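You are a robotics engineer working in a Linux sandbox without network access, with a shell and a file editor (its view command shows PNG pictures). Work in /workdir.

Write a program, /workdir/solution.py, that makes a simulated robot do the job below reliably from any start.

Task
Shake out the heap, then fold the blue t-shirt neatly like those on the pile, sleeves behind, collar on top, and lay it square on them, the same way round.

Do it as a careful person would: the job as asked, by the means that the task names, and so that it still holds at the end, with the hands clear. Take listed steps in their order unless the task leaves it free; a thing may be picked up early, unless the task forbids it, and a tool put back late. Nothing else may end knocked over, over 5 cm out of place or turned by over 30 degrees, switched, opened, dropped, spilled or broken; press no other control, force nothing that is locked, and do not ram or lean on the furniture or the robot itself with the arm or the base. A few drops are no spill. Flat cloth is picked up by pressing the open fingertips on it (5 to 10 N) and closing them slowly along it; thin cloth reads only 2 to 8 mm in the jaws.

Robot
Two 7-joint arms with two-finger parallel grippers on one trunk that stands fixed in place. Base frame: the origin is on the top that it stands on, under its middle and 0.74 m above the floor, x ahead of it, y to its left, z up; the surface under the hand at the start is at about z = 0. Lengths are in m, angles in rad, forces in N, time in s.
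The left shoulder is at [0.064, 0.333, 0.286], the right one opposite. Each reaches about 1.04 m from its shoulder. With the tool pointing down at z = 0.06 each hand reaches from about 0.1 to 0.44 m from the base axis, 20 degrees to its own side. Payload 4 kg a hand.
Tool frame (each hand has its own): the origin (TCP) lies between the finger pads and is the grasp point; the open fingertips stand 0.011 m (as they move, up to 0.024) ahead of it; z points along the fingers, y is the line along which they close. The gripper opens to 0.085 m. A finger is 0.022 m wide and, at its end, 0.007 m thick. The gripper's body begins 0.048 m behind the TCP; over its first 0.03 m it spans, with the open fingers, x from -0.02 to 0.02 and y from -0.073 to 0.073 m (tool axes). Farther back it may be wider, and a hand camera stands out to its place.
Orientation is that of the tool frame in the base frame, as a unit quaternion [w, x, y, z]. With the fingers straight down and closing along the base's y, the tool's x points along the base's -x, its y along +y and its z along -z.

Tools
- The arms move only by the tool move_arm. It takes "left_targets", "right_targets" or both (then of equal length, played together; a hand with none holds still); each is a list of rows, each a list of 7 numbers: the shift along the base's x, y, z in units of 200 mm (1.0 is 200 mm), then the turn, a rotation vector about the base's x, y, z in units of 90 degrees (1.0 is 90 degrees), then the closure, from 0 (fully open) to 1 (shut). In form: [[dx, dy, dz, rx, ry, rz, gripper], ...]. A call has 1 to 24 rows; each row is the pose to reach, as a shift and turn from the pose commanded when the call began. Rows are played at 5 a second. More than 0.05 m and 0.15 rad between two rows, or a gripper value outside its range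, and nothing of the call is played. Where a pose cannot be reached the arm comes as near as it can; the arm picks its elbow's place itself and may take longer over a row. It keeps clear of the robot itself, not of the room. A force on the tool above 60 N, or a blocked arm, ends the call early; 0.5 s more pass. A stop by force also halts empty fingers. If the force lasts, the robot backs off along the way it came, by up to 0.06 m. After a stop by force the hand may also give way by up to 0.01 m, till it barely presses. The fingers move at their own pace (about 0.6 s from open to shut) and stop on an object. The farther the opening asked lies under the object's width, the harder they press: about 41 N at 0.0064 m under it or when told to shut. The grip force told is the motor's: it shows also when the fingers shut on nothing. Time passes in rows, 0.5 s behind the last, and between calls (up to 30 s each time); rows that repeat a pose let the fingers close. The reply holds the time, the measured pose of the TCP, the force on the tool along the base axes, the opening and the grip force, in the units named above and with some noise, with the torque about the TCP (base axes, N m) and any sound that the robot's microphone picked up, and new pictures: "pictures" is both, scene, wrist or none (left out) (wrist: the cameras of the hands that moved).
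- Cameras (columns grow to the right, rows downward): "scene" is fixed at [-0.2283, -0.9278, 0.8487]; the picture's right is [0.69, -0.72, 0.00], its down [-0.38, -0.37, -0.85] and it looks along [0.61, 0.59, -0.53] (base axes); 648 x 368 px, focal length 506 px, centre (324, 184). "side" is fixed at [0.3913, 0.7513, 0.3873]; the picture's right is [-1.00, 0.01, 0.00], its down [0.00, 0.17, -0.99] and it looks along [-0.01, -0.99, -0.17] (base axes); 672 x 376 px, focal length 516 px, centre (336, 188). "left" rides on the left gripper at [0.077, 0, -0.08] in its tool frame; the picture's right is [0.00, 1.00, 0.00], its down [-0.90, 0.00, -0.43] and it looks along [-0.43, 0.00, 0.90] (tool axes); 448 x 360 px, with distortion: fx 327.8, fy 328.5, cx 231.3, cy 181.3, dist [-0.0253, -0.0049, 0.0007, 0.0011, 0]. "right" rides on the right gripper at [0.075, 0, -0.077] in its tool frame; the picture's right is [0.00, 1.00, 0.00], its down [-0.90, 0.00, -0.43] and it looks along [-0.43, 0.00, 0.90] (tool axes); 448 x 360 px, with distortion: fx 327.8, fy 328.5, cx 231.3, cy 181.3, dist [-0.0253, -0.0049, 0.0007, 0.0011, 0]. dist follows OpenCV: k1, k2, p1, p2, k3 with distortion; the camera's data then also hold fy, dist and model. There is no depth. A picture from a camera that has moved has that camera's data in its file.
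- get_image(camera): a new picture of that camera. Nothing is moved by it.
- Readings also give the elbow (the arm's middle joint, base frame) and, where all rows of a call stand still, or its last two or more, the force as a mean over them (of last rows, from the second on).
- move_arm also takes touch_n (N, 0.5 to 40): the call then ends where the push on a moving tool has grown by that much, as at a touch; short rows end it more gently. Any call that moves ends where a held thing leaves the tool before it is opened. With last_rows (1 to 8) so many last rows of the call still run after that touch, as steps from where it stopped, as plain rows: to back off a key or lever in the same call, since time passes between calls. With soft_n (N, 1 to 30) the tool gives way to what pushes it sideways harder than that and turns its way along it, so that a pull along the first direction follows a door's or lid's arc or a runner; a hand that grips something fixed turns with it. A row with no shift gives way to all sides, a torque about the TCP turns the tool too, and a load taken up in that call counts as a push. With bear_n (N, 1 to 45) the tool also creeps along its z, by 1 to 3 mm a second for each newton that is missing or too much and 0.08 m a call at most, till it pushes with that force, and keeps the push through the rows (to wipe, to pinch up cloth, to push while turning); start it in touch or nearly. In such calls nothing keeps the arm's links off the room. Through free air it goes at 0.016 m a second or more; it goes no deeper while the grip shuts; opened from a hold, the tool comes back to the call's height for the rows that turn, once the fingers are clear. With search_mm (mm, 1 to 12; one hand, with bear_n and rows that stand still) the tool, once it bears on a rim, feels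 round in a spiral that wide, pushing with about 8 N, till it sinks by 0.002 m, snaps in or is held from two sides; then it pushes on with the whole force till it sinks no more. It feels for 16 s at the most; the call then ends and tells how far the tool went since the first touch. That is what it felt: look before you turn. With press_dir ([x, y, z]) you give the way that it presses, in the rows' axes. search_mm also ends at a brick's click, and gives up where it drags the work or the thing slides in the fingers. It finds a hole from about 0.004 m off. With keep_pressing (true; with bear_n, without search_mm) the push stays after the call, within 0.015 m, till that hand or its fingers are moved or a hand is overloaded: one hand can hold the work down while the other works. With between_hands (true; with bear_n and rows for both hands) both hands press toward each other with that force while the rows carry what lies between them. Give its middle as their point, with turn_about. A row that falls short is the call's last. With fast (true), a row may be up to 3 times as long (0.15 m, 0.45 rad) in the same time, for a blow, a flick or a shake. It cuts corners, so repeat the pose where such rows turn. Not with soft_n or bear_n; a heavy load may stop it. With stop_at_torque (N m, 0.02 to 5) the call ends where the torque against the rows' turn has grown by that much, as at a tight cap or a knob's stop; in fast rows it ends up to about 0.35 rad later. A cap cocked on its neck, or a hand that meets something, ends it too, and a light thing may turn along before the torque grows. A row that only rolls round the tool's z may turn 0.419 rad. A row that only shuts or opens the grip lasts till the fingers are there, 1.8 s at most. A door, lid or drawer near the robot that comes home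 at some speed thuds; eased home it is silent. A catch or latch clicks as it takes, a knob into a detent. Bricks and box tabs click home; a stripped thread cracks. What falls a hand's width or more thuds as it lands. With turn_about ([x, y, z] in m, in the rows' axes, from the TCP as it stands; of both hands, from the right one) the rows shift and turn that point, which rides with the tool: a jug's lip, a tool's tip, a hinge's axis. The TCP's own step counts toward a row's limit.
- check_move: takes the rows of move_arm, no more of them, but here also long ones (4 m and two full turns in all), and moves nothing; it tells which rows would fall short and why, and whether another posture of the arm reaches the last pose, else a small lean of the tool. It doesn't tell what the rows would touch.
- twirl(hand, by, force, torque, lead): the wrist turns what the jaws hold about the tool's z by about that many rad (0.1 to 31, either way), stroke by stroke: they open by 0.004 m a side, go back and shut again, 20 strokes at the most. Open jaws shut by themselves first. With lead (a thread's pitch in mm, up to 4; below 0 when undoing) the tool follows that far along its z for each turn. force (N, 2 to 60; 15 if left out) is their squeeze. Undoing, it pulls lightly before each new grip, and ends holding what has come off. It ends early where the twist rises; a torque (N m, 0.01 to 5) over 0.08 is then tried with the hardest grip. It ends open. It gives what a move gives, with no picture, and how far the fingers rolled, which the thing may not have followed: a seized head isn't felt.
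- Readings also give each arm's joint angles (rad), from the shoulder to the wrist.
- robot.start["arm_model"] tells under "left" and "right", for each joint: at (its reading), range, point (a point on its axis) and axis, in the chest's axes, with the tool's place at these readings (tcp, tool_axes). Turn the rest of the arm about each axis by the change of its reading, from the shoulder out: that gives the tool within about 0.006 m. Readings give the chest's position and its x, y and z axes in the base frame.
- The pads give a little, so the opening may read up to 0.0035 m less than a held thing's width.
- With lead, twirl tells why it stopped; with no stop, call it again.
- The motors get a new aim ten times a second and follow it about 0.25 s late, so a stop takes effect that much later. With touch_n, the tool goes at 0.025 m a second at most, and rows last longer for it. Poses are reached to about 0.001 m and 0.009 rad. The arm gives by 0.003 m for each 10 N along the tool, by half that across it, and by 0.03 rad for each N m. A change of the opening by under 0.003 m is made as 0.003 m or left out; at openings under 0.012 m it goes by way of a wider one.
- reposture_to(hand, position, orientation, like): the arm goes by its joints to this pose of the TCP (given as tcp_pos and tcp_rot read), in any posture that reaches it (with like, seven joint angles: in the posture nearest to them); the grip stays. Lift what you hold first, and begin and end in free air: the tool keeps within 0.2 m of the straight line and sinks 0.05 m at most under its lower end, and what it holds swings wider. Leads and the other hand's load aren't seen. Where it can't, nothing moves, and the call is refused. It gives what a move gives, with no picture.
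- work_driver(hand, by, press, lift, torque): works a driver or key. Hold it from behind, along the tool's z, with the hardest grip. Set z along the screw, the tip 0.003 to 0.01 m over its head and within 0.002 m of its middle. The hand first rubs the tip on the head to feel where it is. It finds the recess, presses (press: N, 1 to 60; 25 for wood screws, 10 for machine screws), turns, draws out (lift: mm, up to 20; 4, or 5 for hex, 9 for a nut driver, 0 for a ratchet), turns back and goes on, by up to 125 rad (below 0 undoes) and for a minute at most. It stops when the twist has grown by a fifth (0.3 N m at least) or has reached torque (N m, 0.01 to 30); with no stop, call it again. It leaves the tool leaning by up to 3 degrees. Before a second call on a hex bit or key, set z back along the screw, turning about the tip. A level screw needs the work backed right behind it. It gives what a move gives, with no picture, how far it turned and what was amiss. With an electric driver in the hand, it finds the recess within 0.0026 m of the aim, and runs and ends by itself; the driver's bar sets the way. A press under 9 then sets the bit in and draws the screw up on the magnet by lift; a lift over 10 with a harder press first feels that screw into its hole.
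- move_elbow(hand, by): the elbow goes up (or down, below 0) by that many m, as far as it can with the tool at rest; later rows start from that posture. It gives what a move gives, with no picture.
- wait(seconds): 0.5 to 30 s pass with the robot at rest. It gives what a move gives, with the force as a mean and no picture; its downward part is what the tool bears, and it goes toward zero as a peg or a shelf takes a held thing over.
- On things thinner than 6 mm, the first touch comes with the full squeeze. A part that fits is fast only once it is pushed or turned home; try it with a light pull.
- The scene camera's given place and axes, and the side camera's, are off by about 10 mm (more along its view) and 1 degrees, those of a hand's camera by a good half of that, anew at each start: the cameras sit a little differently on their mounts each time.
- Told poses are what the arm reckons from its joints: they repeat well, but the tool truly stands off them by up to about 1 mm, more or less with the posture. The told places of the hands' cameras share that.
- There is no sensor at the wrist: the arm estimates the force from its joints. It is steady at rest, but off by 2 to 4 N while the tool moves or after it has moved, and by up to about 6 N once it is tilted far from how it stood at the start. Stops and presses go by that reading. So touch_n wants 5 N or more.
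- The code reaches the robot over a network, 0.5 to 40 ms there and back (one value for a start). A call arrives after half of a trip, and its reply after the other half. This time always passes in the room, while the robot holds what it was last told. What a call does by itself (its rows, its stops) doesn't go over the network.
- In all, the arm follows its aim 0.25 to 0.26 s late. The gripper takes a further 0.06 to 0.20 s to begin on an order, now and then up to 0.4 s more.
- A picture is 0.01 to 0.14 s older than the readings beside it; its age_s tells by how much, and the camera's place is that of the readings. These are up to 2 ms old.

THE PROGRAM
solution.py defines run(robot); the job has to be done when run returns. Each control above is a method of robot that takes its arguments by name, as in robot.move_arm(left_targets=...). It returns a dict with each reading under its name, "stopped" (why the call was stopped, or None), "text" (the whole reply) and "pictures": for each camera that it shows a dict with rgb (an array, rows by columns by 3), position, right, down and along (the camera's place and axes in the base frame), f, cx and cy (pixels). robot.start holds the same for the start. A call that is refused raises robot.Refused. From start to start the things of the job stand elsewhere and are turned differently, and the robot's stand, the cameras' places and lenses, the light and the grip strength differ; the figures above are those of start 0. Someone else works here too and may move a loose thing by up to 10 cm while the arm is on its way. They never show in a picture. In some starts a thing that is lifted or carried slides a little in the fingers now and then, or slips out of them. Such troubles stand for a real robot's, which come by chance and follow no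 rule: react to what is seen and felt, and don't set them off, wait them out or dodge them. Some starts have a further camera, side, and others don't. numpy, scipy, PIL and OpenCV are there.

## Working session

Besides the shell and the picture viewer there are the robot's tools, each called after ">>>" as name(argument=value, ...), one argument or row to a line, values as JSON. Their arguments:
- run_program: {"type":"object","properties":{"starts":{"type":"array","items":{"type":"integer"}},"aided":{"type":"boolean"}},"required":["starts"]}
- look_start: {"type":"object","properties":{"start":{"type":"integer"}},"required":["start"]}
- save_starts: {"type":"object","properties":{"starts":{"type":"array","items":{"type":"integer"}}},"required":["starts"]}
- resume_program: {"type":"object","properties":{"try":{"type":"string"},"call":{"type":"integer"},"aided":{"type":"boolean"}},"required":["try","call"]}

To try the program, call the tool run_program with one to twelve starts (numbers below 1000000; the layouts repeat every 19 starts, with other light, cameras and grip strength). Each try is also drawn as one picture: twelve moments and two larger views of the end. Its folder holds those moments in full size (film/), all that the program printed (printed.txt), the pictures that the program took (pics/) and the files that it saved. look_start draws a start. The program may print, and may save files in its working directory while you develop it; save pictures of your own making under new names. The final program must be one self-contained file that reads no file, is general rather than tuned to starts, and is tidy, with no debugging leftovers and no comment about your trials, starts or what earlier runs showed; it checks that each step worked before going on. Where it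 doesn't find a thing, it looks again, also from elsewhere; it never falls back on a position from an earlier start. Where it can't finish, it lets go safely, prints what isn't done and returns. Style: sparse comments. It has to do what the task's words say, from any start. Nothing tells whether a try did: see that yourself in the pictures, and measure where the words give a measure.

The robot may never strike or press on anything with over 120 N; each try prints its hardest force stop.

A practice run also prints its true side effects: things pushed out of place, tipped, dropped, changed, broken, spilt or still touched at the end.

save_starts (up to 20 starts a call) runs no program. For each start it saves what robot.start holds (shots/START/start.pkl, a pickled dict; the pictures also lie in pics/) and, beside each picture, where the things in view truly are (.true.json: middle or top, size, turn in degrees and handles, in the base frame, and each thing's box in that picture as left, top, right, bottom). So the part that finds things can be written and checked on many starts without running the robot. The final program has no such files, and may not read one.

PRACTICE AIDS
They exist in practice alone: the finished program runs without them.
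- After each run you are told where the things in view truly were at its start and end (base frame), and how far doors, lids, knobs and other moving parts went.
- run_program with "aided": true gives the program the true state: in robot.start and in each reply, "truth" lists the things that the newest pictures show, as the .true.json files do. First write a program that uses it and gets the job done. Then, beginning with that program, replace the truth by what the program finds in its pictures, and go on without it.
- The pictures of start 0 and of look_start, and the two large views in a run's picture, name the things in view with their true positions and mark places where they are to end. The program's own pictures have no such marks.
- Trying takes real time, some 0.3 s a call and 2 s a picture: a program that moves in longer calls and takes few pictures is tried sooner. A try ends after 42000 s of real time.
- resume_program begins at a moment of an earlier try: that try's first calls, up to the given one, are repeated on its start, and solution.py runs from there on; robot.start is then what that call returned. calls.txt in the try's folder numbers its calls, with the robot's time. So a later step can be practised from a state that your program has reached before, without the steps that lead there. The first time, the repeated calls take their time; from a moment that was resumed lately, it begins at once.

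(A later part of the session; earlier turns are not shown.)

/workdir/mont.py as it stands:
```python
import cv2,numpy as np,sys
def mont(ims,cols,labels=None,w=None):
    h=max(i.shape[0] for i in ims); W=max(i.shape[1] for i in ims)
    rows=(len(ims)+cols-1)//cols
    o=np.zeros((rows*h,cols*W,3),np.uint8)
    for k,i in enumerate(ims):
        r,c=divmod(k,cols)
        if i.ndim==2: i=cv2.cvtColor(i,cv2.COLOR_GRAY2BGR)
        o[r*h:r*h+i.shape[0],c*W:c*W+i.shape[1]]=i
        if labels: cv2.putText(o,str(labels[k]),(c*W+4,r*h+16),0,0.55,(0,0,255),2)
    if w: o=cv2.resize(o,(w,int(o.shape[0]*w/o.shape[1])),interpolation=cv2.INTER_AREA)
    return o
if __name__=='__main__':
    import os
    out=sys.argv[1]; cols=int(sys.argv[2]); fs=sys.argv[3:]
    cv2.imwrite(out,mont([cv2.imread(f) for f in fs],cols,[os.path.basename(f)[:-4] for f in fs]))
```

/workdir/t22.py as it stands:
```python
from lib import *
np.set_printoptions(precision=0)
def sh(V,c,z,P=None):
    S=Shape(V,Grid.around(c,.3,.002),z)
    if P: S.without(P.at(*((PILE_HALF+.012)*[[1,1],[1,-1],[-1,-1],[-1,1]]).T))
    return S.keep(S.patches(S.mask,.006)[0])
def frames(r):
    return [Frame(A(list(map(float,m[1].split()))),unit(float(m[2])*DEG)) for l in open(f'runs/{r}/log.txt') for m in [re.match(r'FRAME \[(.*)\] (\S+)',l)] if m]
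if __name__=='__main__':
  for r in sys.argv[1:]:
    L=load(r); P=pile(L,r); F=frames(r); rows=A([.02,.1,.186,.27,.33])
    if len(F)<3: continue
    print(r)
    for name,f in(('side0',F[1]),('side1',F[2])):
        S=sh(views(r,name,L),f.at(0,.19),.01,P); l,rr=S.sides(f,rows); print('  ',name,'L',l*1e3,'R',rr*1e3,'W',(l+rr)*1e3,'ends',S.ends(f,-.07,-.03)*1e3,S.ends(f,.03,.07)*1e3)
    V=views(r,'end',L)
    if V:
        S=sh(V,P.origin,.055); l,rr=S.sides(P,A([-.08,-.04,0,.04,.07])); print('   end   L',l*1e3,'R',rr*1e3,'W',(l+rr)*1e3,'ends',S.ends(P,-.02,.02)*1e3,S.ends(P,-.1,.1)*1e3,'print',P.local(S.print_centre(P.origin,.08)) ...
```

```bash
cd /workdir; cat src/10_view.py src/15_cloth.py src/dev.py src/wrap.py; cat mk.sh ed.py dry.sh cmp.sh res.py v14.py
```

```text
# ---------------------------------------------------------------- pictures

class Grid:
    """A raster over the table: columns along x, rows along y."""

    def __init__(self, low, high, cell):
        self.low, self.cell = np.asarray(low, float), cell
        self.shape = tuple(np.ceil((np.asarray(high) - low) / cell).astype(int)[::-1])
        rows, columns = np.indices(self.shape)
        self.xy = self.low + cell * np.stack([columns, rows], -1)

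    @classmethod
    def around(cls, centre, radius, cell):
        return cls(np.asarray(centre) - radius, np.asarray(centre) + radius, cell)

    def pixel(self, xy):
        return (np.asarray(xy) - self.low) / self.cell

    def place(self, pixel):
        return self.low + self.cell * np.asarray(pixel, float)

    def read(self, image, xy, outside=0.0):
        pixel = self.pixel(xy)
        flat = pixel.reshape(-1, 2).T[::-1]
        values = ndimage.map_coordinates(image, flat, output=float, order=1, cval=outside)
        return values.reshape(pixel.shape[:-1])

    def fill(self, *polygons):
        image = np.zeros(self.shape, np.uint8)
        for polygon in polygons:
            cv2.fillPoly(image, [np.round(self.pixel(polygon) * 8).astype(np.int32)], 1, shift=3)
        return image > 0

    def distance(self, mask):
        """Signed distance to the mask in metres, negative inside it."""
        outer, inner = (cv2.distanceTransform(m.astype(np.uint8), cv2.DIST_L2, 5) for m in (~mask, mask))
        return np.clip((outer - inner + np.where(mask, 0.5, -0.5)) * self.cell, -1, 1)


class View:
    """A picture with its camera."""

    def __init__(self, picture):
        self.rgb = np.asarray(picture['rgb'])
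        self.told = (np.array(picture['position'], float),
                     np.array([picture[k] for k in ('right', 'down', 'along')], float))
        self.position, self.axes = self.told
        self.focal = np.array([picture['f'], picture.get('fy', picture['f'])])
        self.centre = np.array([picture['cx'], picture['cy']])
        self.dist = np.array(picture.get('dist', np.zeros(5)), float)
        self.clear = np.ones(self.rgb.shape[:2], np.uint8)

    def correct(self, mount):
        """Apply a shift and turn of the camera on its mount."""
        position, axes = self.told
        self.position = position + mount[:3] @ axes
        self.axes = Rotation.from_rotvec(mount[3:6]).as_matrix() @ axes
        return self

    def project(self, points):
        local = (points - self.position) @ self.axes.T
        depth = np.maximum(local[..., 2], 1e-3)
        x, y = np.clip(local[..., 0] / depth, -1.5, 1.5), np.clip(local[..., 1] / depth, -1.5, 1.5)
        k1, k2, p1, p2, k3 = self.dist
        r2 = x * x + y * y
        scale = 1 + r2 * (k1 + r2 * (k2 + r2 * k3))
        bent = np.stack([x * scale + 2 * p1 * x * y + p2 * (r2 + 2 * x * x),
                         y * scale + p1 * (r2 + 2 * y * y) + 2 * p2 * x * y], -1)
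        return np.where(local[..., 2:] > 0.01, bent * self.focal + self.centre, -1e3)

    def rays(self, pixels):
        flat = ((np.asarray(pixels, float) - self.centre) / self.focal).reshape(-1, 1, 2)
        ideal = cv2.undistortPoints(flat, np.eye(3), self.dist).reshape(np.shape(pixels))
        return direction(at_height(ideal, 1.0) @ self.axes)

    def hide_fingers(self):
        """Mask the dark fingers that reach in from the lower edge."""
        rgb = cv2.GaussianBlur(self.rgb, (0, 0), 1).astype(float)
        level = np.percentile(rgb.max(-1), 75)
        dark = (rgb.max(-1) < 0.5 * level) & (rgb[..., 2] - rgb[..., 0] < 0.25 * rgb[..., 2] + 3)
        height, width = dark.shape
        dark[:int(0.55 * height)] = False
        for half in (slice(0, width // 2), slice(width // 2, width)):
            labels, _ = ndimage.label(cv2.morphologyEx(dark[:, half].astype(np.uint8), cv2.MORPH_OPEN,
                                                       np.ones((5, 5))))
            finger = np.isin(labels, labels[-1][labels[-1] > 0])
            if finger.any():
                hull = cv2.convexHull(np.argwhere(finger)[:, ::-1] + [half.start, 0])
                cv2.fillPoly(self.clear, [hull], 0)
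        self.clear = cv2.erode(self.clear, np.ones((13, 13)))
        return self

    def hide_spheres(self, centres, radii):
        rays, offsets = self.rays(np.indices(self.clear.shape[::-1]).T), centres - self.position
        cosines = np.sqrt(np.maximum(1 - (radii / length(offsets)) ** 2, 0))
        self.clear[(rays @ direction(offsets).T > cosines).any(-1)] = 0
        return self

    def from_above(self, grid, z=0.0):
        """The picture laid on the plane at height z, and where it is valid."""
        pixels = self.project(at_height(grid.xy, z)).astype(np.float32)
        image = cv2.remap(self.rgb, pixels, None, cv2.INTER_CUBIC, borderMode=cv2.BORDER_REPLICATE)
        return image.astype(np.float32), cv2.remap(self.clear, pixels, None, cv2.INTER_NEAREST) > 0


def blueness(rgb):
    return (0.5 * (rgb[..., 1] + rgb[..., 2]) - rgb[..., 0]) / (rgb.max(-1) + 12.0)


def find_wall(views, bases):
    """The wall as (normal, offset): the longest dark line in the table's plane."""
    grid = Grid((-0.5, -1.0), (1.1, 1.0), 0.003)
    angles = np.arange(0, 360, 0.5) * DEG
    votes = np.zeros((len(angles), 400))
    for view in views:
        image, valid = view.from_above(grid)
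        shade = np.log(image.mean(-1) + 5)
        depth = cv2.morphologyEx(cv2.GaussianBlur(shade, (0, 0), 0.7), cv2.MORPH_BLACKHAT, np.ones((7, 7)))
        usable = cv2.erode((valid & (blueness(image) < 0.15)).astype(np.uint8), np.ones((7, 7))) > 0
        line = usable & (depth > 0.06)
        weights, points = np.minimum(depth[line], 0.3), grid.xy[line]
        for k, normal in enumerate(unit(angles)):
            bins = np.clip(np.round(points @ normal / grid.cell).astype(int), 0, 399)
            votes[k] += np.bincount(bins, weights, 400)
    votes[:, [0, -1]] = 0
    votes = ndimage.gaussian_filter1d(votes, 2, axis=1)
    offsets = np.arange(400) * grid.cell
    votes[offsets < (unit(angles) @ bases.T).max(1, keepdims=True) + 0.06] = 0
    k, j = np.unravel_index(votes.argmax(), votes.shape)
    return (unit(angles[k]), offsets[j]) if votes[k, j] > 5 else None

# ---------------------------------------------------------------- cloth in pictures

@dataclass
class Frame:
    """Coordinates on the table: v runs along the axis, toward the collar, and u to its left."""
    origin: np.ndarray
    axis: np.ndarray

    def at(self, u, v):
        return self.origin + np.multiply.outer(u, across(self.axis)) + np.multiply.outer(v, self.axis)

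    def local(self, xy):
        return (xy - self.origin) @ np.array([across(self.axis), self.axis]).T

    def moved(self, u, v, turn=0.0):
        return Frame(self.at(u, v), unit(bearing(self.axis) + turn))


def detail(image):
    shade = np.log(image.mean(-1) + 8)
    return cv2.GaussianBlur(shade, (0, 0), 0.7) - cv2.GaussianBlur(shade, (0, 0), 7)


def shrunk(mask, cells):
    kernel = cv2.getStructuringElement(cv2.MORPH_ELLIPSE, (2 * cells + 1,) * 2)
    return cv2.erode(mask.astype(np.uint8), kernel) > 0


def cloth_in(image, valid):
    blue = blueness(cv2.GaussianBlur(image, (0, 0), 0.6))
    split = 0.12
    for _ in range(3):
        cloth, rest = blue[valid & (blue > split)], blue[valid & (blue <= split)]
        if min(len(cloth), len(rest)) > 200:
            split = np.clip(0.55 * np.median(cloth) + 0.45 * np.median(rest), 0.05, 0.25)
    return valid & (blue > split)


def peak(scores):
    """The best score of a map and its place, to a part of a cell."""
    _, best, _, (x, y) = cv2.minMaxLoc(scores)
    if not (0 < x < scores.shape[1] - 1 and 0 < y < scores.shape[0] - 1):
        return -1.0, np.array([x, y], float)
    lines = scores[y, x - 1:x + 2], scores[y - 1:y + 2, x]
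    return best, np.array([x, y]) + [0.5 * (a - c) / min(a - 2 * b + c, -1e-6) for a, b, c in lines]


class Spots:
    """Spots on the cloth that were found again in several pictures."""

    def __init__(self, views, centre, z, doubt, reach):
        self.views, self.z, self.trust = list(views), z, 0.0012 / doubt
        grid, half = Grid.around(centre, 0.2, 0.0012), 13
        reach = int(reach / grid.cell)
        layers = [view.from_above(grid, z) for view in views]
        images = [detail(image) for image, _ in layers]
        inner = [shrunk(ndimage.binary_fill_holes(cloth_in(*layer)) & layer[1], half) for layer in layers]
        border = np.pad(np.ones(np.subtract(grid.shape, 2 * (half + reach + 1)), bool), half + reach + 1)
        first = np.argmax([mask.sum() for mask in inner])
        corners = cv2.goodFeaturesToTrack(images[first], 50, 0.01, 9, mask=(inner[first] & border).astype(np.uint8), blockSize=9)
        corners = np.zeros((0, 2), int) if corners is None else corners[:, 0].astype(int)
        places, found = np.zeros((len(corners), len(views), 2)), np.zeros((len(corners), len(views)))
        for (k, (x, y)), (j, image) in itertools.product(enumerate(corners), enumerate(images)):
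            patch, window = (picture[y - r:y + r + 1, x - r:x + r + 1] for picture, r in ((images[first], half), (image, half + reach)))
            scores = cv2.matchTemplate(window, patch, cv2.TM_CCOEFF_NORMED)
            score, shift = peak(scores)
            places[k, j] = shift - reach + (x, y)
            rival = cv2.circle(scores, tuple(shift.round().astype(int)), 4, -1.0, -1).max()
            found[k, j] = score > max(0.6, rival + 0.08) and inner[j][int(places[k, j, 1]), int(places[k, j, 0])]
        points = at_height(grid.place(places), z)[found.sum(1) > 1]
        self.found = found[found.sum(1) > 1]
        self.rays = np.stack([direction(points[:, j] - view.position) @ view.axes.T for j, view in enumerate(views)], 1)

    def meet(self, mount):
        """Where the rays to each spot meet, and by how much they miss it and it misses the likely height."""
        origins = np.array([view.correct(mount).position for view in self.views])
        rays = np.einsum('svi,vij->svj', self.rays, np.array([view.axes for view in self.views]))
        normal = self.found[..., None, None] * (np.eye(3) - rays[..., None] * rays[..., None, :])
        level = np.diag([0, 0, self.trust ** 2])
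        points = np.linalg.solve(normal.sum(1) + level, (normal @ origins[..., None]).sum(1) + level[:, 2:] * self.z)
        misses = normal @ (points[:, None] - origins[..., None])
        return points[..., 0], np.append(misses, self.trust * (points[:, 2] - self.z))


def calibrate(bundles, mount):
    """The camera's shift and turn on its mount that make its pictures agree."""
    def misses(trial):
        parts = [np.arcsinh(spots.meet(trial)[1] / 0.0012) / np.sqrt(len(spots.found) + 10) for spots in bundles]
        return np.concatenate(parts + [trial / ([0.005] * 3 + [0.01] * 3)])

    return optimize.least_squares(misses, mount, x_scale=0.005, max_nfev=30).x


def trace(*lines, mirror=True):
    """Points (u, v) along the given lines and their mirror images."""
    points = np.concatenate([np.linspace(a, b, int(length(np.subtract(b, a)) / 0.008) + 1, endpoint=False)
                             for line in lines for a, b in zip(line, line[1:])])
    return np.vstack([points, points * [-1, 1]]) if mirror else points


class Shape:
    """The cloth that some pictures show, laid on the plane at height z."""

    def __init__(self, views, grid, z, newest=False):
        """Cloth is where no picture shows bare table; with `newest`, where the last one to see a place does not."""
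        self.grid = grid
        self.seen, self.marks, bare, bright = np.zeros((4, *grid.shape), bool)
        for view in views:
            image, valid = view.from_above(grid, z)
            blue = cloth_in(image, valid)
            table = valid & ~ndimage.binary_fill_holes(blue)
            self.seen |= valid
            self.marks |= valid & ~table & ~blue & (image[..., 0] > np.median(image[blue, 0] if blue.any() else 0))
            bare = bare & ~(newest & valid) | table
            if table.any():
                bright |= valid & (image.mean(-1) > 0.4 * np.median(image[table]))
        self.mask, self.dark = ndimage.binary_fill_holes(self.seen & ~bare), self.seen & ~bright

    def without(self, polygon):
        """Treat an area as unseen."""
        self.seen = self.seen & ~self.grid.fill(polygon)
        self.mask = self.mask & self.seen
        return self

    def patches(self, mask, least):
        labels, count = ndimage.label(~shrunk(~shrunk(mask, 2), 2))
        sizes = np.bincount(labels.ravel())[1:] * self.grid.cell ** 2
        return [ndimage.binary_fill_holes(labels == k + 1) for k in np.argsort(-sizes) if sizes[k] > least]

    def keep(self, patch):
        self.mask = self.mask & patch
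        return self

    @property
    def points(self):
        return self.grid.xy[self.mask]

    def prints(self):
        """The middles of the bright parts of all prints that show."""
        marks = self.marks & shrunk(self.mask, 3)
        labels, count = ndimage.label(~shrunk(~marks, round(0.012 / self.grid.cell)))
        groups = [self.grid.xy[marks & (labels == k + 1)] for k in range(count)]
        return [np.median(spots, axis=0) for spots in groups if len(spots) * self.grid.cell ** 2 > 0.0003]

    def print_centre(self, near, radius):
        return next((centre for centre in self.prints() if length(centre - near) < radius), None)

    def fit(self, outline, near=None, around=None):
        """The frame in which an outline lies best on the cloth's edge, and the share of it that does."""
        distance, known = self.grid.distance(self.mask), shrunk(self.seen, 3).astype(np.float32)
        middle = outline.mean(0)
        u, v = (outline - middle).T

        def gaps(pose):
            axis = unit(pose[..., 2:])
            xy = pose[..., None, :2] + u[:, None] * across(axis) + v[:, None] * axis
            return np.abs(self.grid.read(distance, xy)), self.grid.read(known, xy)

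        def cost(pose, scale=0.003):
            gap, weight = gaps(pose)
            return (weight * np.log1p((gap / scale) ** 2) + (1 - weight) * 1.5).mean(-1)

        if near is None:
            step, depth = round(0.012 / self.grid.cell), np.hypot(u, v).min()
            centres = self.grid.xy[::step, ::step][np.abs(distance[::step, ::step] + depth - 0.005) < 0.022]
            centres = centres if around is None else centres[length(centres - around) < 0.05]
            seeds = np.array([[*centre, turn] for centre in centres for turn in np.arange(60) * 6 * DEG])
            if not len(seeds):
                return None, 0.0
            costs = cost(seeds, 0.008).reshape(-1, 4, 15).swapaxes(0, 1).reshape(4, -1)
            seeds = seeds.reshape(-1, 4, 15, 3).swapaxes(0, 1).reshape(4, -1, 3)[np.arange(4), costs.argmin(1)]
        else:
            shifts = itertools.product(*[np.arange(-5, 6) * 0.01] * 2, np.arange(-3, 4) * 4 * DEG)
            seeds = np.array([*near.at(*middle), bearing(near.axis)]) + list(shifts)
            seeds = seeds[[cost(seeds, 0.008).argmin()]]
        simplex = np.vstack([np.zeros(3), np.diag([0.005, 0.005, 0.04])])
        pose = min((optimize.minimize(cost, seed, method='Nelder-Mead', options=dict(initial_simplex=seed + simplex))
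                    for seed in seeds), key=lambda result: result.fun).x
        gap, weight = gaps(pose)
        return Frame(pose[:2], unit(pose[2])).moved(*-middle), np.mean(weight * (gap < 0.007)) / max(weight.mean(), 0.8)

    def sides(self, frame, rows):
        """How far the cloth reaches to the left and to the right at each v."""
        u, v = frame.local(self.points).T
        bands = np.abs(v - np.asarray(rows)[:, None]) < 0.006
        return np.where(bands, u, -1).max(1), np.where(bands, -u, -1).max(1)

    def ends(self, frame, low, high):
        """The least and the greatest v of the cloth between two u."""
        u, v = frame.local(self.points).T
        inside = v[(u > low) & (u < high)]
        return np.percentile(inside, [0.3, 99.7]) if len(inside) else np.zeros(2)
import os, time, pickle
SID = int(os.environ.get('SID') or os.getcwd().split('start')[-1].split('_')[0])
np.set_printoptions(precision=3, suppress=True, linewidth=250)
def log(*a): print(*a, file=open('log.txt', 'a'))
class Spy:
    def __init__(s, robot):
        s.robot, s.start, s.Refused, s.t, s.shots, s.last, s.n, s.name = robot, robot.start, robot.Refused, 0, [], robot.start, 0, ''
        s.planner = Planner(robot.start); s.calls = []
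    def __getattr__(s, name):
        def call(**kw):
            t = time.time()
            try: r = getattr(s.robot, name)(**kw)
            except s.Refused as e:
                log('REFUSED', name, e); raise
            s.n += 1
            if name == 'get_image':
                s.shots.append(dict(cam=kw['camera'], name=s.name, pic=r['pictures'][kw['camera']], truth=r.get('truth'), read=s.last, n=s.n))
                pickle.dump(s.shots, open('log.pkl', 'wb')); return r
            if name == 'check_move':
                log('check', r['text']); return r
            s.last = {k: v for k, v in r.items() if k != 'pictures'}
            s.calls.append((name, kw, s.last)); pickle.dump(s.calls, open('calls.pkl', 'wb'))
            rows = len(kw.get('left_targets') or kw.get('right_targets') or [])
            out = []
            for h in HANDS:
                if h + '_targets' in kw or kw.get('hand') == h:
                    out.append('| %s %s F%s w%.4f q%s' % (h[0], np.array(r[h + '_tcp_pos']), np.round(r[h + '_contact_force']).astype(int), r[h + '_grip_width'], np.round(r[h + '_joint angles'], 1)))
            log('#%d t=%.1f %s r%d %.1fs/%.0f' % (s.n, r['time_s'], name[:9], rows, r['time_s'] - s.t, time.time() - t), *[k for k in kw if k in ('fast', 'touch_n')], *out, r['stopped'] or '',
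                *[l for l in r['text'].split('\n') if not l.startswith(('left_', 'right_', 'chest', 'time', 'left joints allow', 'right joints allow'))])
            s.t = r['time_s']; return r
        return call
_run = run
DEV = dict(spy=None, action='heap', counts={}, extra=True)
def _wrap(cls, name, before=None, after=None):
    f = getattr(cls, name)
    def g(self, *a, **k):
        t = time.process_time(); token = before(self, *a, **k) if before else None
        try: out = f(self, *a, **k)
        except Exception as e:
            log('RAISE', name, repr(e)); raise
        if after: after(self, out, token, time.process_time() - t, *a, **k)
        return out
    setattr(cls, name, g)
def _name(n):
    old = DEV['spy'].name; DEV['spy'].name = n; return old
def _action(n):
    DEV['counts'][n] = DEV['counts'].get(n, 0) + 1
    DEV['action'] = n + ('' if DEV['counts'][n] == 1 else '_%d' % DEV['counts'][n]); log('ACTION', DEV['action'])
def _fixed(tag=''):
    spy = DEV['spy']; old = _name(DEV['action'] + tag)
    for cam in ('scene', 'side'):
        if DEV['extra'] and cam in spy.start['pictures']: spy.get_image(camera=cam)
    _name(old)
def _fr(f): return 'None' if f is None else '%s %.1f' % (f.origin, bearing(f.axis) / DEG)
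def _truth():
    for t in (DEV['spy'].shots[-1]['truth'] if DEV['spy'].shots else None) or []:
        if t['name'] == 'blue t-shirt': log('LOOK', DEV['spy'].name, t['own_corners'], t['neck'], t['lies_open'], t['top_z'], t['corners'])
_wrap(Job, 'survey', lambda s, *a: _name('survey'), lambda s, o, tok, t, *a: (_name(tok), log('SURVEY cpu %.1f' % t, _fr(s.pile), s.shirt, s.planner.wall, s.clutter)))
_wrap(Job, 'measure_pile', lambda s: _name('pile2' if s.top else 'pile'), lambda s, o, tok, t: (_name(tok or 'heap'), log('PILE cpu %.1f' % t, _fr(s.pile), s.top, s.eye.mount)))
_wrap(Job, 'choose_places', None, lambda s, o, tok, t: log('PLACES cpu %.1f' % t, np.array(s.posture) / DEG, [('%.1f' % c, _fr(p)) for c, p in s.places[:4]]))
_wrap(Job, 'has_moved', lambda s: _name('chk'), lambda s, o, tok, t: (_name(tok), log('MOVED', o)))
_wrap(Job, 'see_shirt', None, lambda s, o, tok, t, *a, **k: (log('SEEN cpu %.1f' % t, s.shirt, 'area %.4f' % (s.shape.mask.sum() * 4e-6), s.eye.mount), _truth()))
_wrap(Job, 'hang', lambda s, p, span, drop: (_action('s1'), log('HANG', p[:, :2].ravel(), span, drop)))
_wrap(Job, 'hang_by_hem', lambda s, *a, **k: _action('s2'))
_wrap(Job, 'fold_side', lambda s, f, side: (_action('side%d' % (side > 0)), log('FRAME', _fr(f))))
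_wrap(Job, 'stack', lambda s, f: (_action('end'), log('FRAME', _fr(f))))
_wrap(Job, 'put_down', lambda s: (_fixed('trouble'), _action('down')))
_wrap(Job, 'faults', None, lambda s, o, tok, t: (log('FAULTS', o), _truth(), _fixed()))
_wrap(Job, 'best_plan', None, lambda s, o, tok, t, *a: log('PLAN cpu %.1f' % t, o[1], o[0].hands, 'strain %.1f cost %.1f' % (o[0].strain, o[0].cost)))
_wrap(Body, 'release', lambda s, e: _fixed('held') if DEV['action'].startswith('end') else None, lambda s, o, tok, t, e: _name(DEV['action']))
_wrap(Job, 'carry', None, lambda s, o, tok, t, plan, frames, **k: _fixed('up') if DEV['action'].startswith('end') and getattr(frames, 'stop', 0) == RISE.stop else None)
_wrap(Shape, 'fit', None, lambda s, o, tok, t, outline, near=None, around=None: log('FIT', [k for k, v in globals().items() if v is outline][0], _fr(o[0]), '%.2f' % o[1]))
def run(robot):
    import traceback
    DEV['spy'] = Spy(robot)
    try: _run(DEV['spy'])
    except Exception: log(traceback.format_exc()); print(traceback.format_exc())
cat src/[0-5]*.py src/dev.py src/wrap.py "$@" > solution.py
def sub(f,a,b,cnt=1):
    s=open(f).read(); assert a in s,(f,a); open(f,'w').write(s.replace(a,b) if cnt==0 else s.replace(a,b,cnt))
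def between(f,a,b,new):
    s=open(f).read(); i=s.index(a); j=s.index(b,i) if b else len(s); open(f,'w').write(s[:i]+new+s[j:])
H,V,C,R,E,T,J=('src/%s.py'%n for n in('00_head','10_view','15_cloth','20_arms','30_eye','40_tracks','50_job'))
sh mk.sh $X; export OMP_NUM_THREADS=1 OPENBLAS_NUM_THREADS=1
(python3 fake.py 0 1 2 3 4 5 6 7 8 9 > /tmp/a.txt 2>&1 &  python3 fake.py 10 11 12 13 14 15 16 17 18 > /tmp/b.txt 2>&1; wait); cat /tmp/a.txt /tmp/b.txt | grep -v 'it is larger' | cut -c1-200
python3 t21.py $(echo $@ | awk '{print $NF}'); cp v/a.png v/b.png; python3 t34.py "$@" | grep own; python3 -c "
import cv2,numpy as np
a=cv2.imread('v/a.png');b=cv2.imread('v/b.png');cv2.imwrite('v/a.png',np.vstack([a,b]))"; date
# res.py RUN 'overrides' : builds solution.py that goes on at the final stack of RUN
from lib import *
import os,base64
r=sys.argv[1]; L=load(r); S=start(r); lines=open(f'runs/{r}/log.txt').read().split('\n')
P=logpile(r); top=float([l for l in lines if l.startswith('PILE')][-1].split(']')[1].split()[1])
F=[Frame(A(list(map(float,m[1].split()))),unit(float(m[2])*DEG)) for l in lines for m in [re.match(r'FRAME \[(.*)\] (\S+)',l)] if m][-1]
post=A(list(map(float,re.search(r'PLACES cpu \S+ \[(.*?)\]',[l for l in lines if l.startswith('PLACES')][0])[1].split())))*DEG
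m=re.search(r'array\(\[(.*?)\]\), np.float64\((.*?)\)',[l for l in lines if l.startswith('SURVEY')][0]); wall=(direction(A(eval(m[1]))),float(m[2]))
sh=Shape(views(r,'side1',L),Grid.around(F.at(0,.19),.3,.002),.01); sh.without(P.at(*((PILE_HALF+.012)*[[1,1],[1,-1],[-1,-1],[-1,1]]).T)); sh.keep(sh.patches(sh.mask,.006)[0])
l,rr=sh.sides(F,np.linspace(.15,.32,10)); mid=F.moved(np.median(l-rr)/2,0)
shot=[l for l in L if l['name']=='pile2'][-1]
st={k:v for k,v in shot['read'].items() if k not in('truth',)}; st.update({k:S[k] for k in('arm_model','chest axes','chest position')})
for k in('chest axes','chest position'): st[k]=shot['read'].get(k,S[k])
pic={k:(np.zeros((360,448,3),'u1')[:2,:2] if k=='rgb' else v) for k,v in shot['pic'].items()}
st['pictures']={'right':pic,**{c:None for c in('scene','side') if any(l['cam']==c for l in L)}}
state=dict(start=st,pile=(P.origin,P.axis),top=top,mid=(mid.origin,mid.axis),post=post,wall=wall,mount=mount(r))
open('/tmp/var.py','w').write('''
import base64
_S = pickle.loads(base64.b64decode(%r))
POST = _S['post']
%s
def _run(spy):
    spy.start = _S['start']; spy.last = spy.start
    job = Job(spy); job.pile, job.top, job.posture = Frame(*_S['pile']), _S['top'], POST
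    job.planner.wall, job.eye.mount = _S['wall'], _S['mount']; mid = Frame(*_S['mid'])
    job.planner.choose_rests(mid.at(0, .19)); job.has_moved = lambda: False
    log('PILE cpu 0.0', _fr(job.pile), job.top, job.eye.mount); _action('end')
    EXPERIMENT(job, mid)
    print(job.faults())
class _Spy(Spy):
    def __init__(s, robot):
        s.robot, s.start, s.Refused, s.t, s.shots, s.last, s.n, s.name, s.calls = robot, _S['start'], robot.Refused, 0, [], None, 0, '', []
Spy = _Spy
if 'EXPERIMENT' not in globals():
  def EXPERIMENT(job, mid):
    plan, _ = job.best_plan([stack_tracks(mid, job.pile, job.top, *job.posture)], HANDS[::-1])
    plan = job.planner.tuck(plan); job.take(plan); job.carry(plan, slice(3, 5)); job.carry(plan, slice(5, RISE.stop)); job.lay(plan)
'''%(base64.b64encode(pickle.dumps(state)).decode(),open(sys.argv[2]).read() if os.path.exists(sys.argv[2]) else sys.argv[2].replace(';;','\n')))
os.system('sh mk.sh /tmp/var.py')
print('resume',r,'call',shot['n'],'posture',post/DEG)
g={'__name__':'x'}; os.environ['SID']=str(sid(r)); os.chdir('/tmp'); exec(open('/workdir/solution.py').read(),g)
pl=g['Planner'](st); pl.wall=wall; pl.choose_rests(mid.at(0,.19)); p=pl.plan(g['stack_tracks'](mid,P,top,*g['POST']),HANDS[::-1]); print(p.strain,np.round(p.paths[:,[1,4,7,9,12],3:6]/DEG).astype(int).tolist()); p=pl.tuck(p); print('strain',p.strain,'cost',p.cost)
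print(np.round(p.paths[:,[1,4,7,9,12],3:6]/DEG).astype(int).tolist())
_V = {571:0, 579:0, 574:0, 570:1, 577:1, 586:1, 573:2, 588:2, 582:2, 585:3, 587:3, 572:3}.get(SID, 0)
HALF_LAY = [HALF_LAY, [(0.205,0.16),(0.12,0.135),(0.04,0.075),(0,0.022)], [(0.24,0.145),(0.1,0.112),(0.03,0.065),(0,0.022)], [(0.225,0.175),(0.09,0.105),(0.025,0.06),(0,0.022)]][_V]
```

```bash
cd /workdir; cat t34.py t15.py t23.py lib.py; ls runs | tail -30
```

```text
from lib import *
from t22 import sh
np.set_printoptions(precision=0)
ims=[];lab=[]
for r in sys.argv[1:]:
    L=load(r); P=logpile(r); V=views(r,'end',L)
    T=[t for l in L if l['name']=='end' for t in l['truth'] or [] if t['name']=='blue t-shirt']
    f=lambda q:(P.local(A(q)[...,:2])*1000).round().astype(int).tolist()
    S=sh(V,P.origin,.06); l,rr=S.sides(P,A([-.08,-.04,0,.04,.07])); lg=S.print_centre(P.origin,.08)
    print(r[:3],r[9:],'L',l*1e3,'R',rr*1e3,'W',(l+rr)*1e3,'ends',S.ends(P,-.1,.1)*1e3,'print',f(lg) if lg is not None else None,*(('own',f(T[-1]['own_corners']),'top',T[-1]['top_z']) if T else ()))
    M=A([-across(P.axis),P.axis]); c=P.origin
    for v in V[:2]:
        g=Grid((-.15,-.15),(.15,.15),.001); g.xy=c+g.xy@M
        im,ok=v.from_above(g,.06); im=np.ascontiguousarray(np.clip(im,0,255).astype('u1')[::-1,:,::-1])
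        cv2.rectangle(im,(60,50),(240,250),(0,255,255),1); ims.append(im); lab.append(r[:3]+' '+r[9:])
cv2.imwrite('v/a.png',mont(ims,6,lab))
import sys,pickle,numpy as np,show,cv2
from show import *
from mont import mont
A=np.array
ims=[];lab=[]
for r in sys.argv[1:]:
    L=load(r); 
    P=[t for l in L for t in l['truth'] or [] if t['name']=='folded blue t-shirt']; p=max(P[:4],key=lambda t:t['centre'][2])
    c=A(p['centre'][:2]); ax=unit((p['yaw']+90)*DEG); M=A([-across(ax),ax])
    T=[t for l in L if l['name']=='end' for t in l['truth'] or [] if t['name']=='blue t-shirt'][-1]
    f=lambda q:((A(q)[...,:2]-c)@M.T*1000).round().astype(int).tolist()
    print(r,'corners',f(T['corners']),'own',f(T['own_corners']),'neck',f(T['neck']),'top',T['top_z'],{k:v for k,v in T.items() if k not in('name','corners','own_corners','neck','top_z','box','centre')})
    S=[l for l in L if l['name']=='end' and l['cam']=='right']
    for l in S[:1]:
        g=Grid((-.15,-.15),(.15,.15),.001); g.xy=c+g.xy@M
        im,ok=View(l['pic']).from_above(g,.055); im=np.ascontiguousarray(np.clip(im,0,255).astype('u1')[::-1,:,::-1])
        cv2.rectangle(im,(60,50),(240,250),(0,255,255),1); ims.append(im); lab.append(r[9:])
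    for cam in('scene','side'):
        S=[l for l in L if l['name']=='end' and l['cam']==cam]; im=np.zeros((300,300,3),'u1')
        if S:
            v=View(S[0]['pic']); q3=np.append(c,.04); q=v.project(q3); R=.16*v.focal[0]/np.linalg.norm(q3-v.position); k=150/R
            im=cv2.warpAffine(v.rgb[:,:,::-1].copy(),np.array([[k,0,150-k*q[0]],[0,k,150-k*q[1]]]),(300,300),flags=cv2.INTER_CUBIC)
        ims.append(im); lab.append(cam)
print(p)
cv2.imwrite('v/a.png',mont(ims,6,lab))
from lib import *
ims=[];lab=[]
for r in sys.argv[1:]:
    L=load(r); P=pile(L,r); V=views(r,'end',L)
    if not V: continue
    M=A([-across(P.axis),P.axis]); c=P.origin
    g=Grid((-.15,-.15),(.15,.15),.001); g.xy=c+g.xy@M
    im,ok=V[0].from_above(g,.055); im=np.ascontiguousarray(np.clip(im,0,255).astype('u1')[::-1,:,::-1])
    cv2.rectangle(im,(60,50),(240,250),(0,255,255),1); ims.append(im); lab.append(r[9:])
    for cam in('scene','side'):
        S=[l for l in L if l['name']=='end' and l['cam']==cam]; im=np.zeros((300,300,3),'u1')
        if S:
            v=View(S[0]['pic']); q3=np.append(c,.04); q=v.project(q3); R=.16*v.focal[0]/np.linalg.norm(q3-v.position); k=150/R
            im=cv2.warpAffine(v.rgb[:,:,::-1].copy(),np.array([[k,0,150-k*q[0]],[0,k,150-k*q[1]]]),(300,300),flags=cv2.INTER_CUBIC)
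        ims.append(im); lab.append(cam)
cv2.imwrite('v/a.png',mont(ims,6,lab))
import sys,pickle,glob,re,time
exec(''.join(open(f).read() for f in sorted(glob.glob('/workdir/src/[0-5]*.py'))))
from mont import mont
A=np.array; np.set_printoptions(precision=3,suppress=True,linewidth=220)
def load(r): return pickle.load(open(f'/workdir/runs/{r}/log.pkl','rb'))
def calls(r): return pickle.load(open(f'/workdir/runs/{r}/calls.pkl','rb'))
def sid(r): return int(r.split('start')[1].split('_')[0])
def start(r): return pickle.load(open(f'/workdir/shots/{sid(r)%19}/start.pkl','rb'))
def mount(r):
    if r.startswith('012'): return pickle.load(open('/workdir/mounts.pkl','rb'))[r]
    m=[l for l in open(f'/workdir/runs/{r}/log.txt') if l.startswith(('SEEN','PILE'))]
    return A(list(map(float,re.findall(r'\[([^\[\]]*)\]',m[-1])[-1].split()))) if m else np.zeros(6)
def views(r,name,L=None): return [View(l['pic']).correct(mount(r)).hide_fingers() for l in L or load(r) if l['name']==name and l['cam']=='right']
def shirt(L,name): return [t for l in L if l['name']==name for t in l['truth'] or [] if t['name']=='blue t-shirt'][0]
def logpile(r):
    m=[re.match(r'PILE cpu \S+ \[(.*?)\] (\S+)',l) for l in open(f'/workdir/runs/{r}/log.txt') if l.startswith('PILE')][-1]
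    return Frame(A(list(map(float,m[1].split()))),unit(float(m[2])*DEG))
def pile(L,r=None):
    if not any(l['truth'] for l in L): return logpile(r)
    p=max([t for l in L for t in l['truth'] or [] if t['name']=='folded blue t-shirt'][:4],key=lambda t:t['centre'][2]); return Frame(A(p['centre'][:2]),unit((p['yaw']+90)*DEG))
def runs(*b): return sorted(r.split('/')[-1] for k in b for r in glob.glob('/workdir/runs/%03d_*'%k))
WALLS=pickle.load(open('/workdir/walls.pkl','rb'))
014_start570
014_start571
014_start572
014_start573
014_start574
014_start577
014_start579
014_start582
014_start585
014_start586
014_start587
014_start588
015_start589
015_start590
015_start592
015_start593
015_start596
015_start597
015_start598
015_start601
015_start604
015_start605
015_start606
015_start607
016_start596
017_start596
018_start589
019_start589
020_start596
021_start589
```

```bash
cd /workdir; python3 t34.py 015_start589 018_start589 019_start589 021_start589 015_start596 016_start596 017_start596 020_start596 015_start598 2>&1 | cut -c1-260; sh dry.sh 2>&1 | tail -40
```

```text
015 589 L [ 76.  89. 100.  97.  85.] R [72. 76. 77. 77. 73.] W [148. 165. 177. 174. 158.] ends [-100.   96.] print [7, -5] own [[105, 49], [-41, 47], [-6, 34], [18, 19]] top 0.088
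018 589 L [78. 81. 91. 97. 92.] R [72. 74. 78. 80. 79.] W [150. 156. 169. 178. 171.] ends [-102.   94.] print [4, -9] own [[54, 60], [-24, 45], [-3, 43], [11, 37]] top 0.078
019 589 L [73. 76. 81. 85. 79.] R [70. 76. 79. 81. 78.] W [143. 152. 160. 165. 158.] ends [-99.  93.] print [2, -10] own [[32, 51], [-20, 27], [0, 30], [28, 19]] top 0.086
021 589 L [79. 75. 75. 78. 70.] R [72. 74. 80. 83. 83.] W [151. 150. 155. 161. 153.] ends [-100.  100.] print [-5, -7] own [[25, 50], [-13, 35], [8, 34], [19, 30]] top 0.084
015 596 L [ 85.  89.  98. 106. 103.] R [81. 87. 93. 98. 97.] W [166. 176. 191. 203. 200.] ends [-105.   92.] print [0, -20] own [[84, 74], [-57, 67], [-13, 33], [4, 22]] top 0.082
016 596 L [82. 80. 85. 92. 97.] R [79. 85. 94. 96. 97.] W [161. 166. 179. 188. 194.] ends [-106.   89.] print [1, -23] own [[26, 70], [-48, 55], [-13, 21], [8, 13]] top 0.085
017 596 L [83. 82. 87. 93. 87.] R [ 84.  88.  94. 102.  99.] W [166. 170. 181. 195. 186.] ends [-108.   86.] print [-6, -22] own [[44, 67], [-25, 54], [-21, 28], [-3, 25]] top 0.083
020 596 L [82. 80. 85. 90. 92.] R [ 81.  88.  96. 104. 106.] W [163. 168. 180. 194. 198.] ends [-106.   90.] print [-10, -22] own [[60, 78], [-30, 45], [-12, 28], [10, 23]] top 0.081
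015 598 L [77. 74. 78. 83. 86.] R [78. 84. 89. 93. 93.] W [154. 158. 167. 176. 180.] ends [-95.  91.] print [-3, -9] own [[49, 75], [-45, 46], [-25, 28], [2, 35]] top 0.078
0 0 sim 181 s cpu 13 {'gap': (0.037, 112), 'rep': 9} ['0.0', '0.4', '0.0', '0.0', '0.2']
1 1 sim 143 s cpu 7 {'rep': 6, 'gap': (0.014, 79), 'lwall': (0.108, 39)} ['0.8', '2.7', '0.0', '0.0', '0.0']
2 2 sim 143 s cpu 7 {'rep': 6, 'gap': (0.014, 96)} ['0.4', '0.5', '0.0', '0.0', '0.1']
3 3 sim 149 s cpu 10 {'rep': 5, 'gap': (0.016, 51)} ['0.0', '0.1', '0.0', '0.0', '0.1']
4 4 sim 162 s cpu 10 {'rep': 7, 'gap': (0.017, 100), 'lwall': (0.108, 55)} ['0.0', '0.3', '0.0', '0.0', '0.1']
5 5 sim 145 s cpu 7 {'rep': 7, 'gap': (0.016, 91), 'lwall': (0.105, 41)} ['0.5', '0.4', '0.0', '0.0', '0.0']
Stopped: there is no place to fold the shirt from which both hands reach the pile.
Not done: the shirt is not shaken out, folded or stacked.
6 6 sim 44 s cpu 2 {'rep': 5, 'gap': (0.059, 10)} []
7 7 sim 156 s cpu 10 {'rep': 10, 'gap': (0.017, 17), 'lwall': (0.104, 39)} ['0.0', '0.1', '0.0', '0.8', '0.8']
8 8 sim 141 s cpu 8 {'gap': (0.025, 44), 'rep': 5, 'lwall': (0.094, 70)} ['0.0', '0.1', '0.0', '0.0', '0.1']
9 9 sim 136 s cpu 7 {'gap': (0.009, 92), 'lwall': (0.102, 24), 'rep': 2} ['0.0', '0.3', '0.0', '0.0', '0.1']
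10 10 sim 143 s cpu 7 {'rep': 6, 'gap': (0.017, 96), 'lwall': (0.108, 30), 'rj4': (0.0, 44)} ['0.3', '0.5', '0.0', '0.0', '0.1']
11 11 sim 133 s cpu 8 {'gap': (0.026, 90), 'lwall': (0.106, 16), 'rep': 2} ['0.0', '0.5', '0.0', '0.0', '0.0']
12 12 sim 165 s cpu 11 {'rep': 8, 'gap': (0.015, 53), 'lwall': (0.102, 69)} ['0.4', '0.2', '0.0', '0.0', '0.0']
13 13 sim 135 s cpu 9 {'gap': (0.053, 90), 'lwall': (0.102, 47), 'rep': 2} ['0.0', '0.9', '0.0', '0.0', '0.3']
14 14 sim 138 s cpu 8 {'gap': (0.013, 84), 'lwall': (0.108, 54), 'rep': 3} ['0.0', '0.4', '0.0', '0.0', '0.2']
15 15 sim 192 s cpu 13 {'gap': (0.073, 74), 'rep': 11} ['0.4', '0.1', '0.0', '0.1', '0.4']
16 16 sim 138 s cpu 9 {'rep': 4, 'gap': (0.054, 89)} ['0.0', '0.5', '0.0', '0.0', '0.1']
17 17 sim 145 s cpu 8 {'rep': 6, 'gap': (0.014, 98), 'lwall': (0.101, 28)} ['0.0', '0.8', '0.0', '0.0', '0.2']
18 18 sim 163 s cpu 11 {'gap': (0.046, 94), 'rep': 9} ['0.0', '0.6', '0.0', '0.0', '0.5']
```

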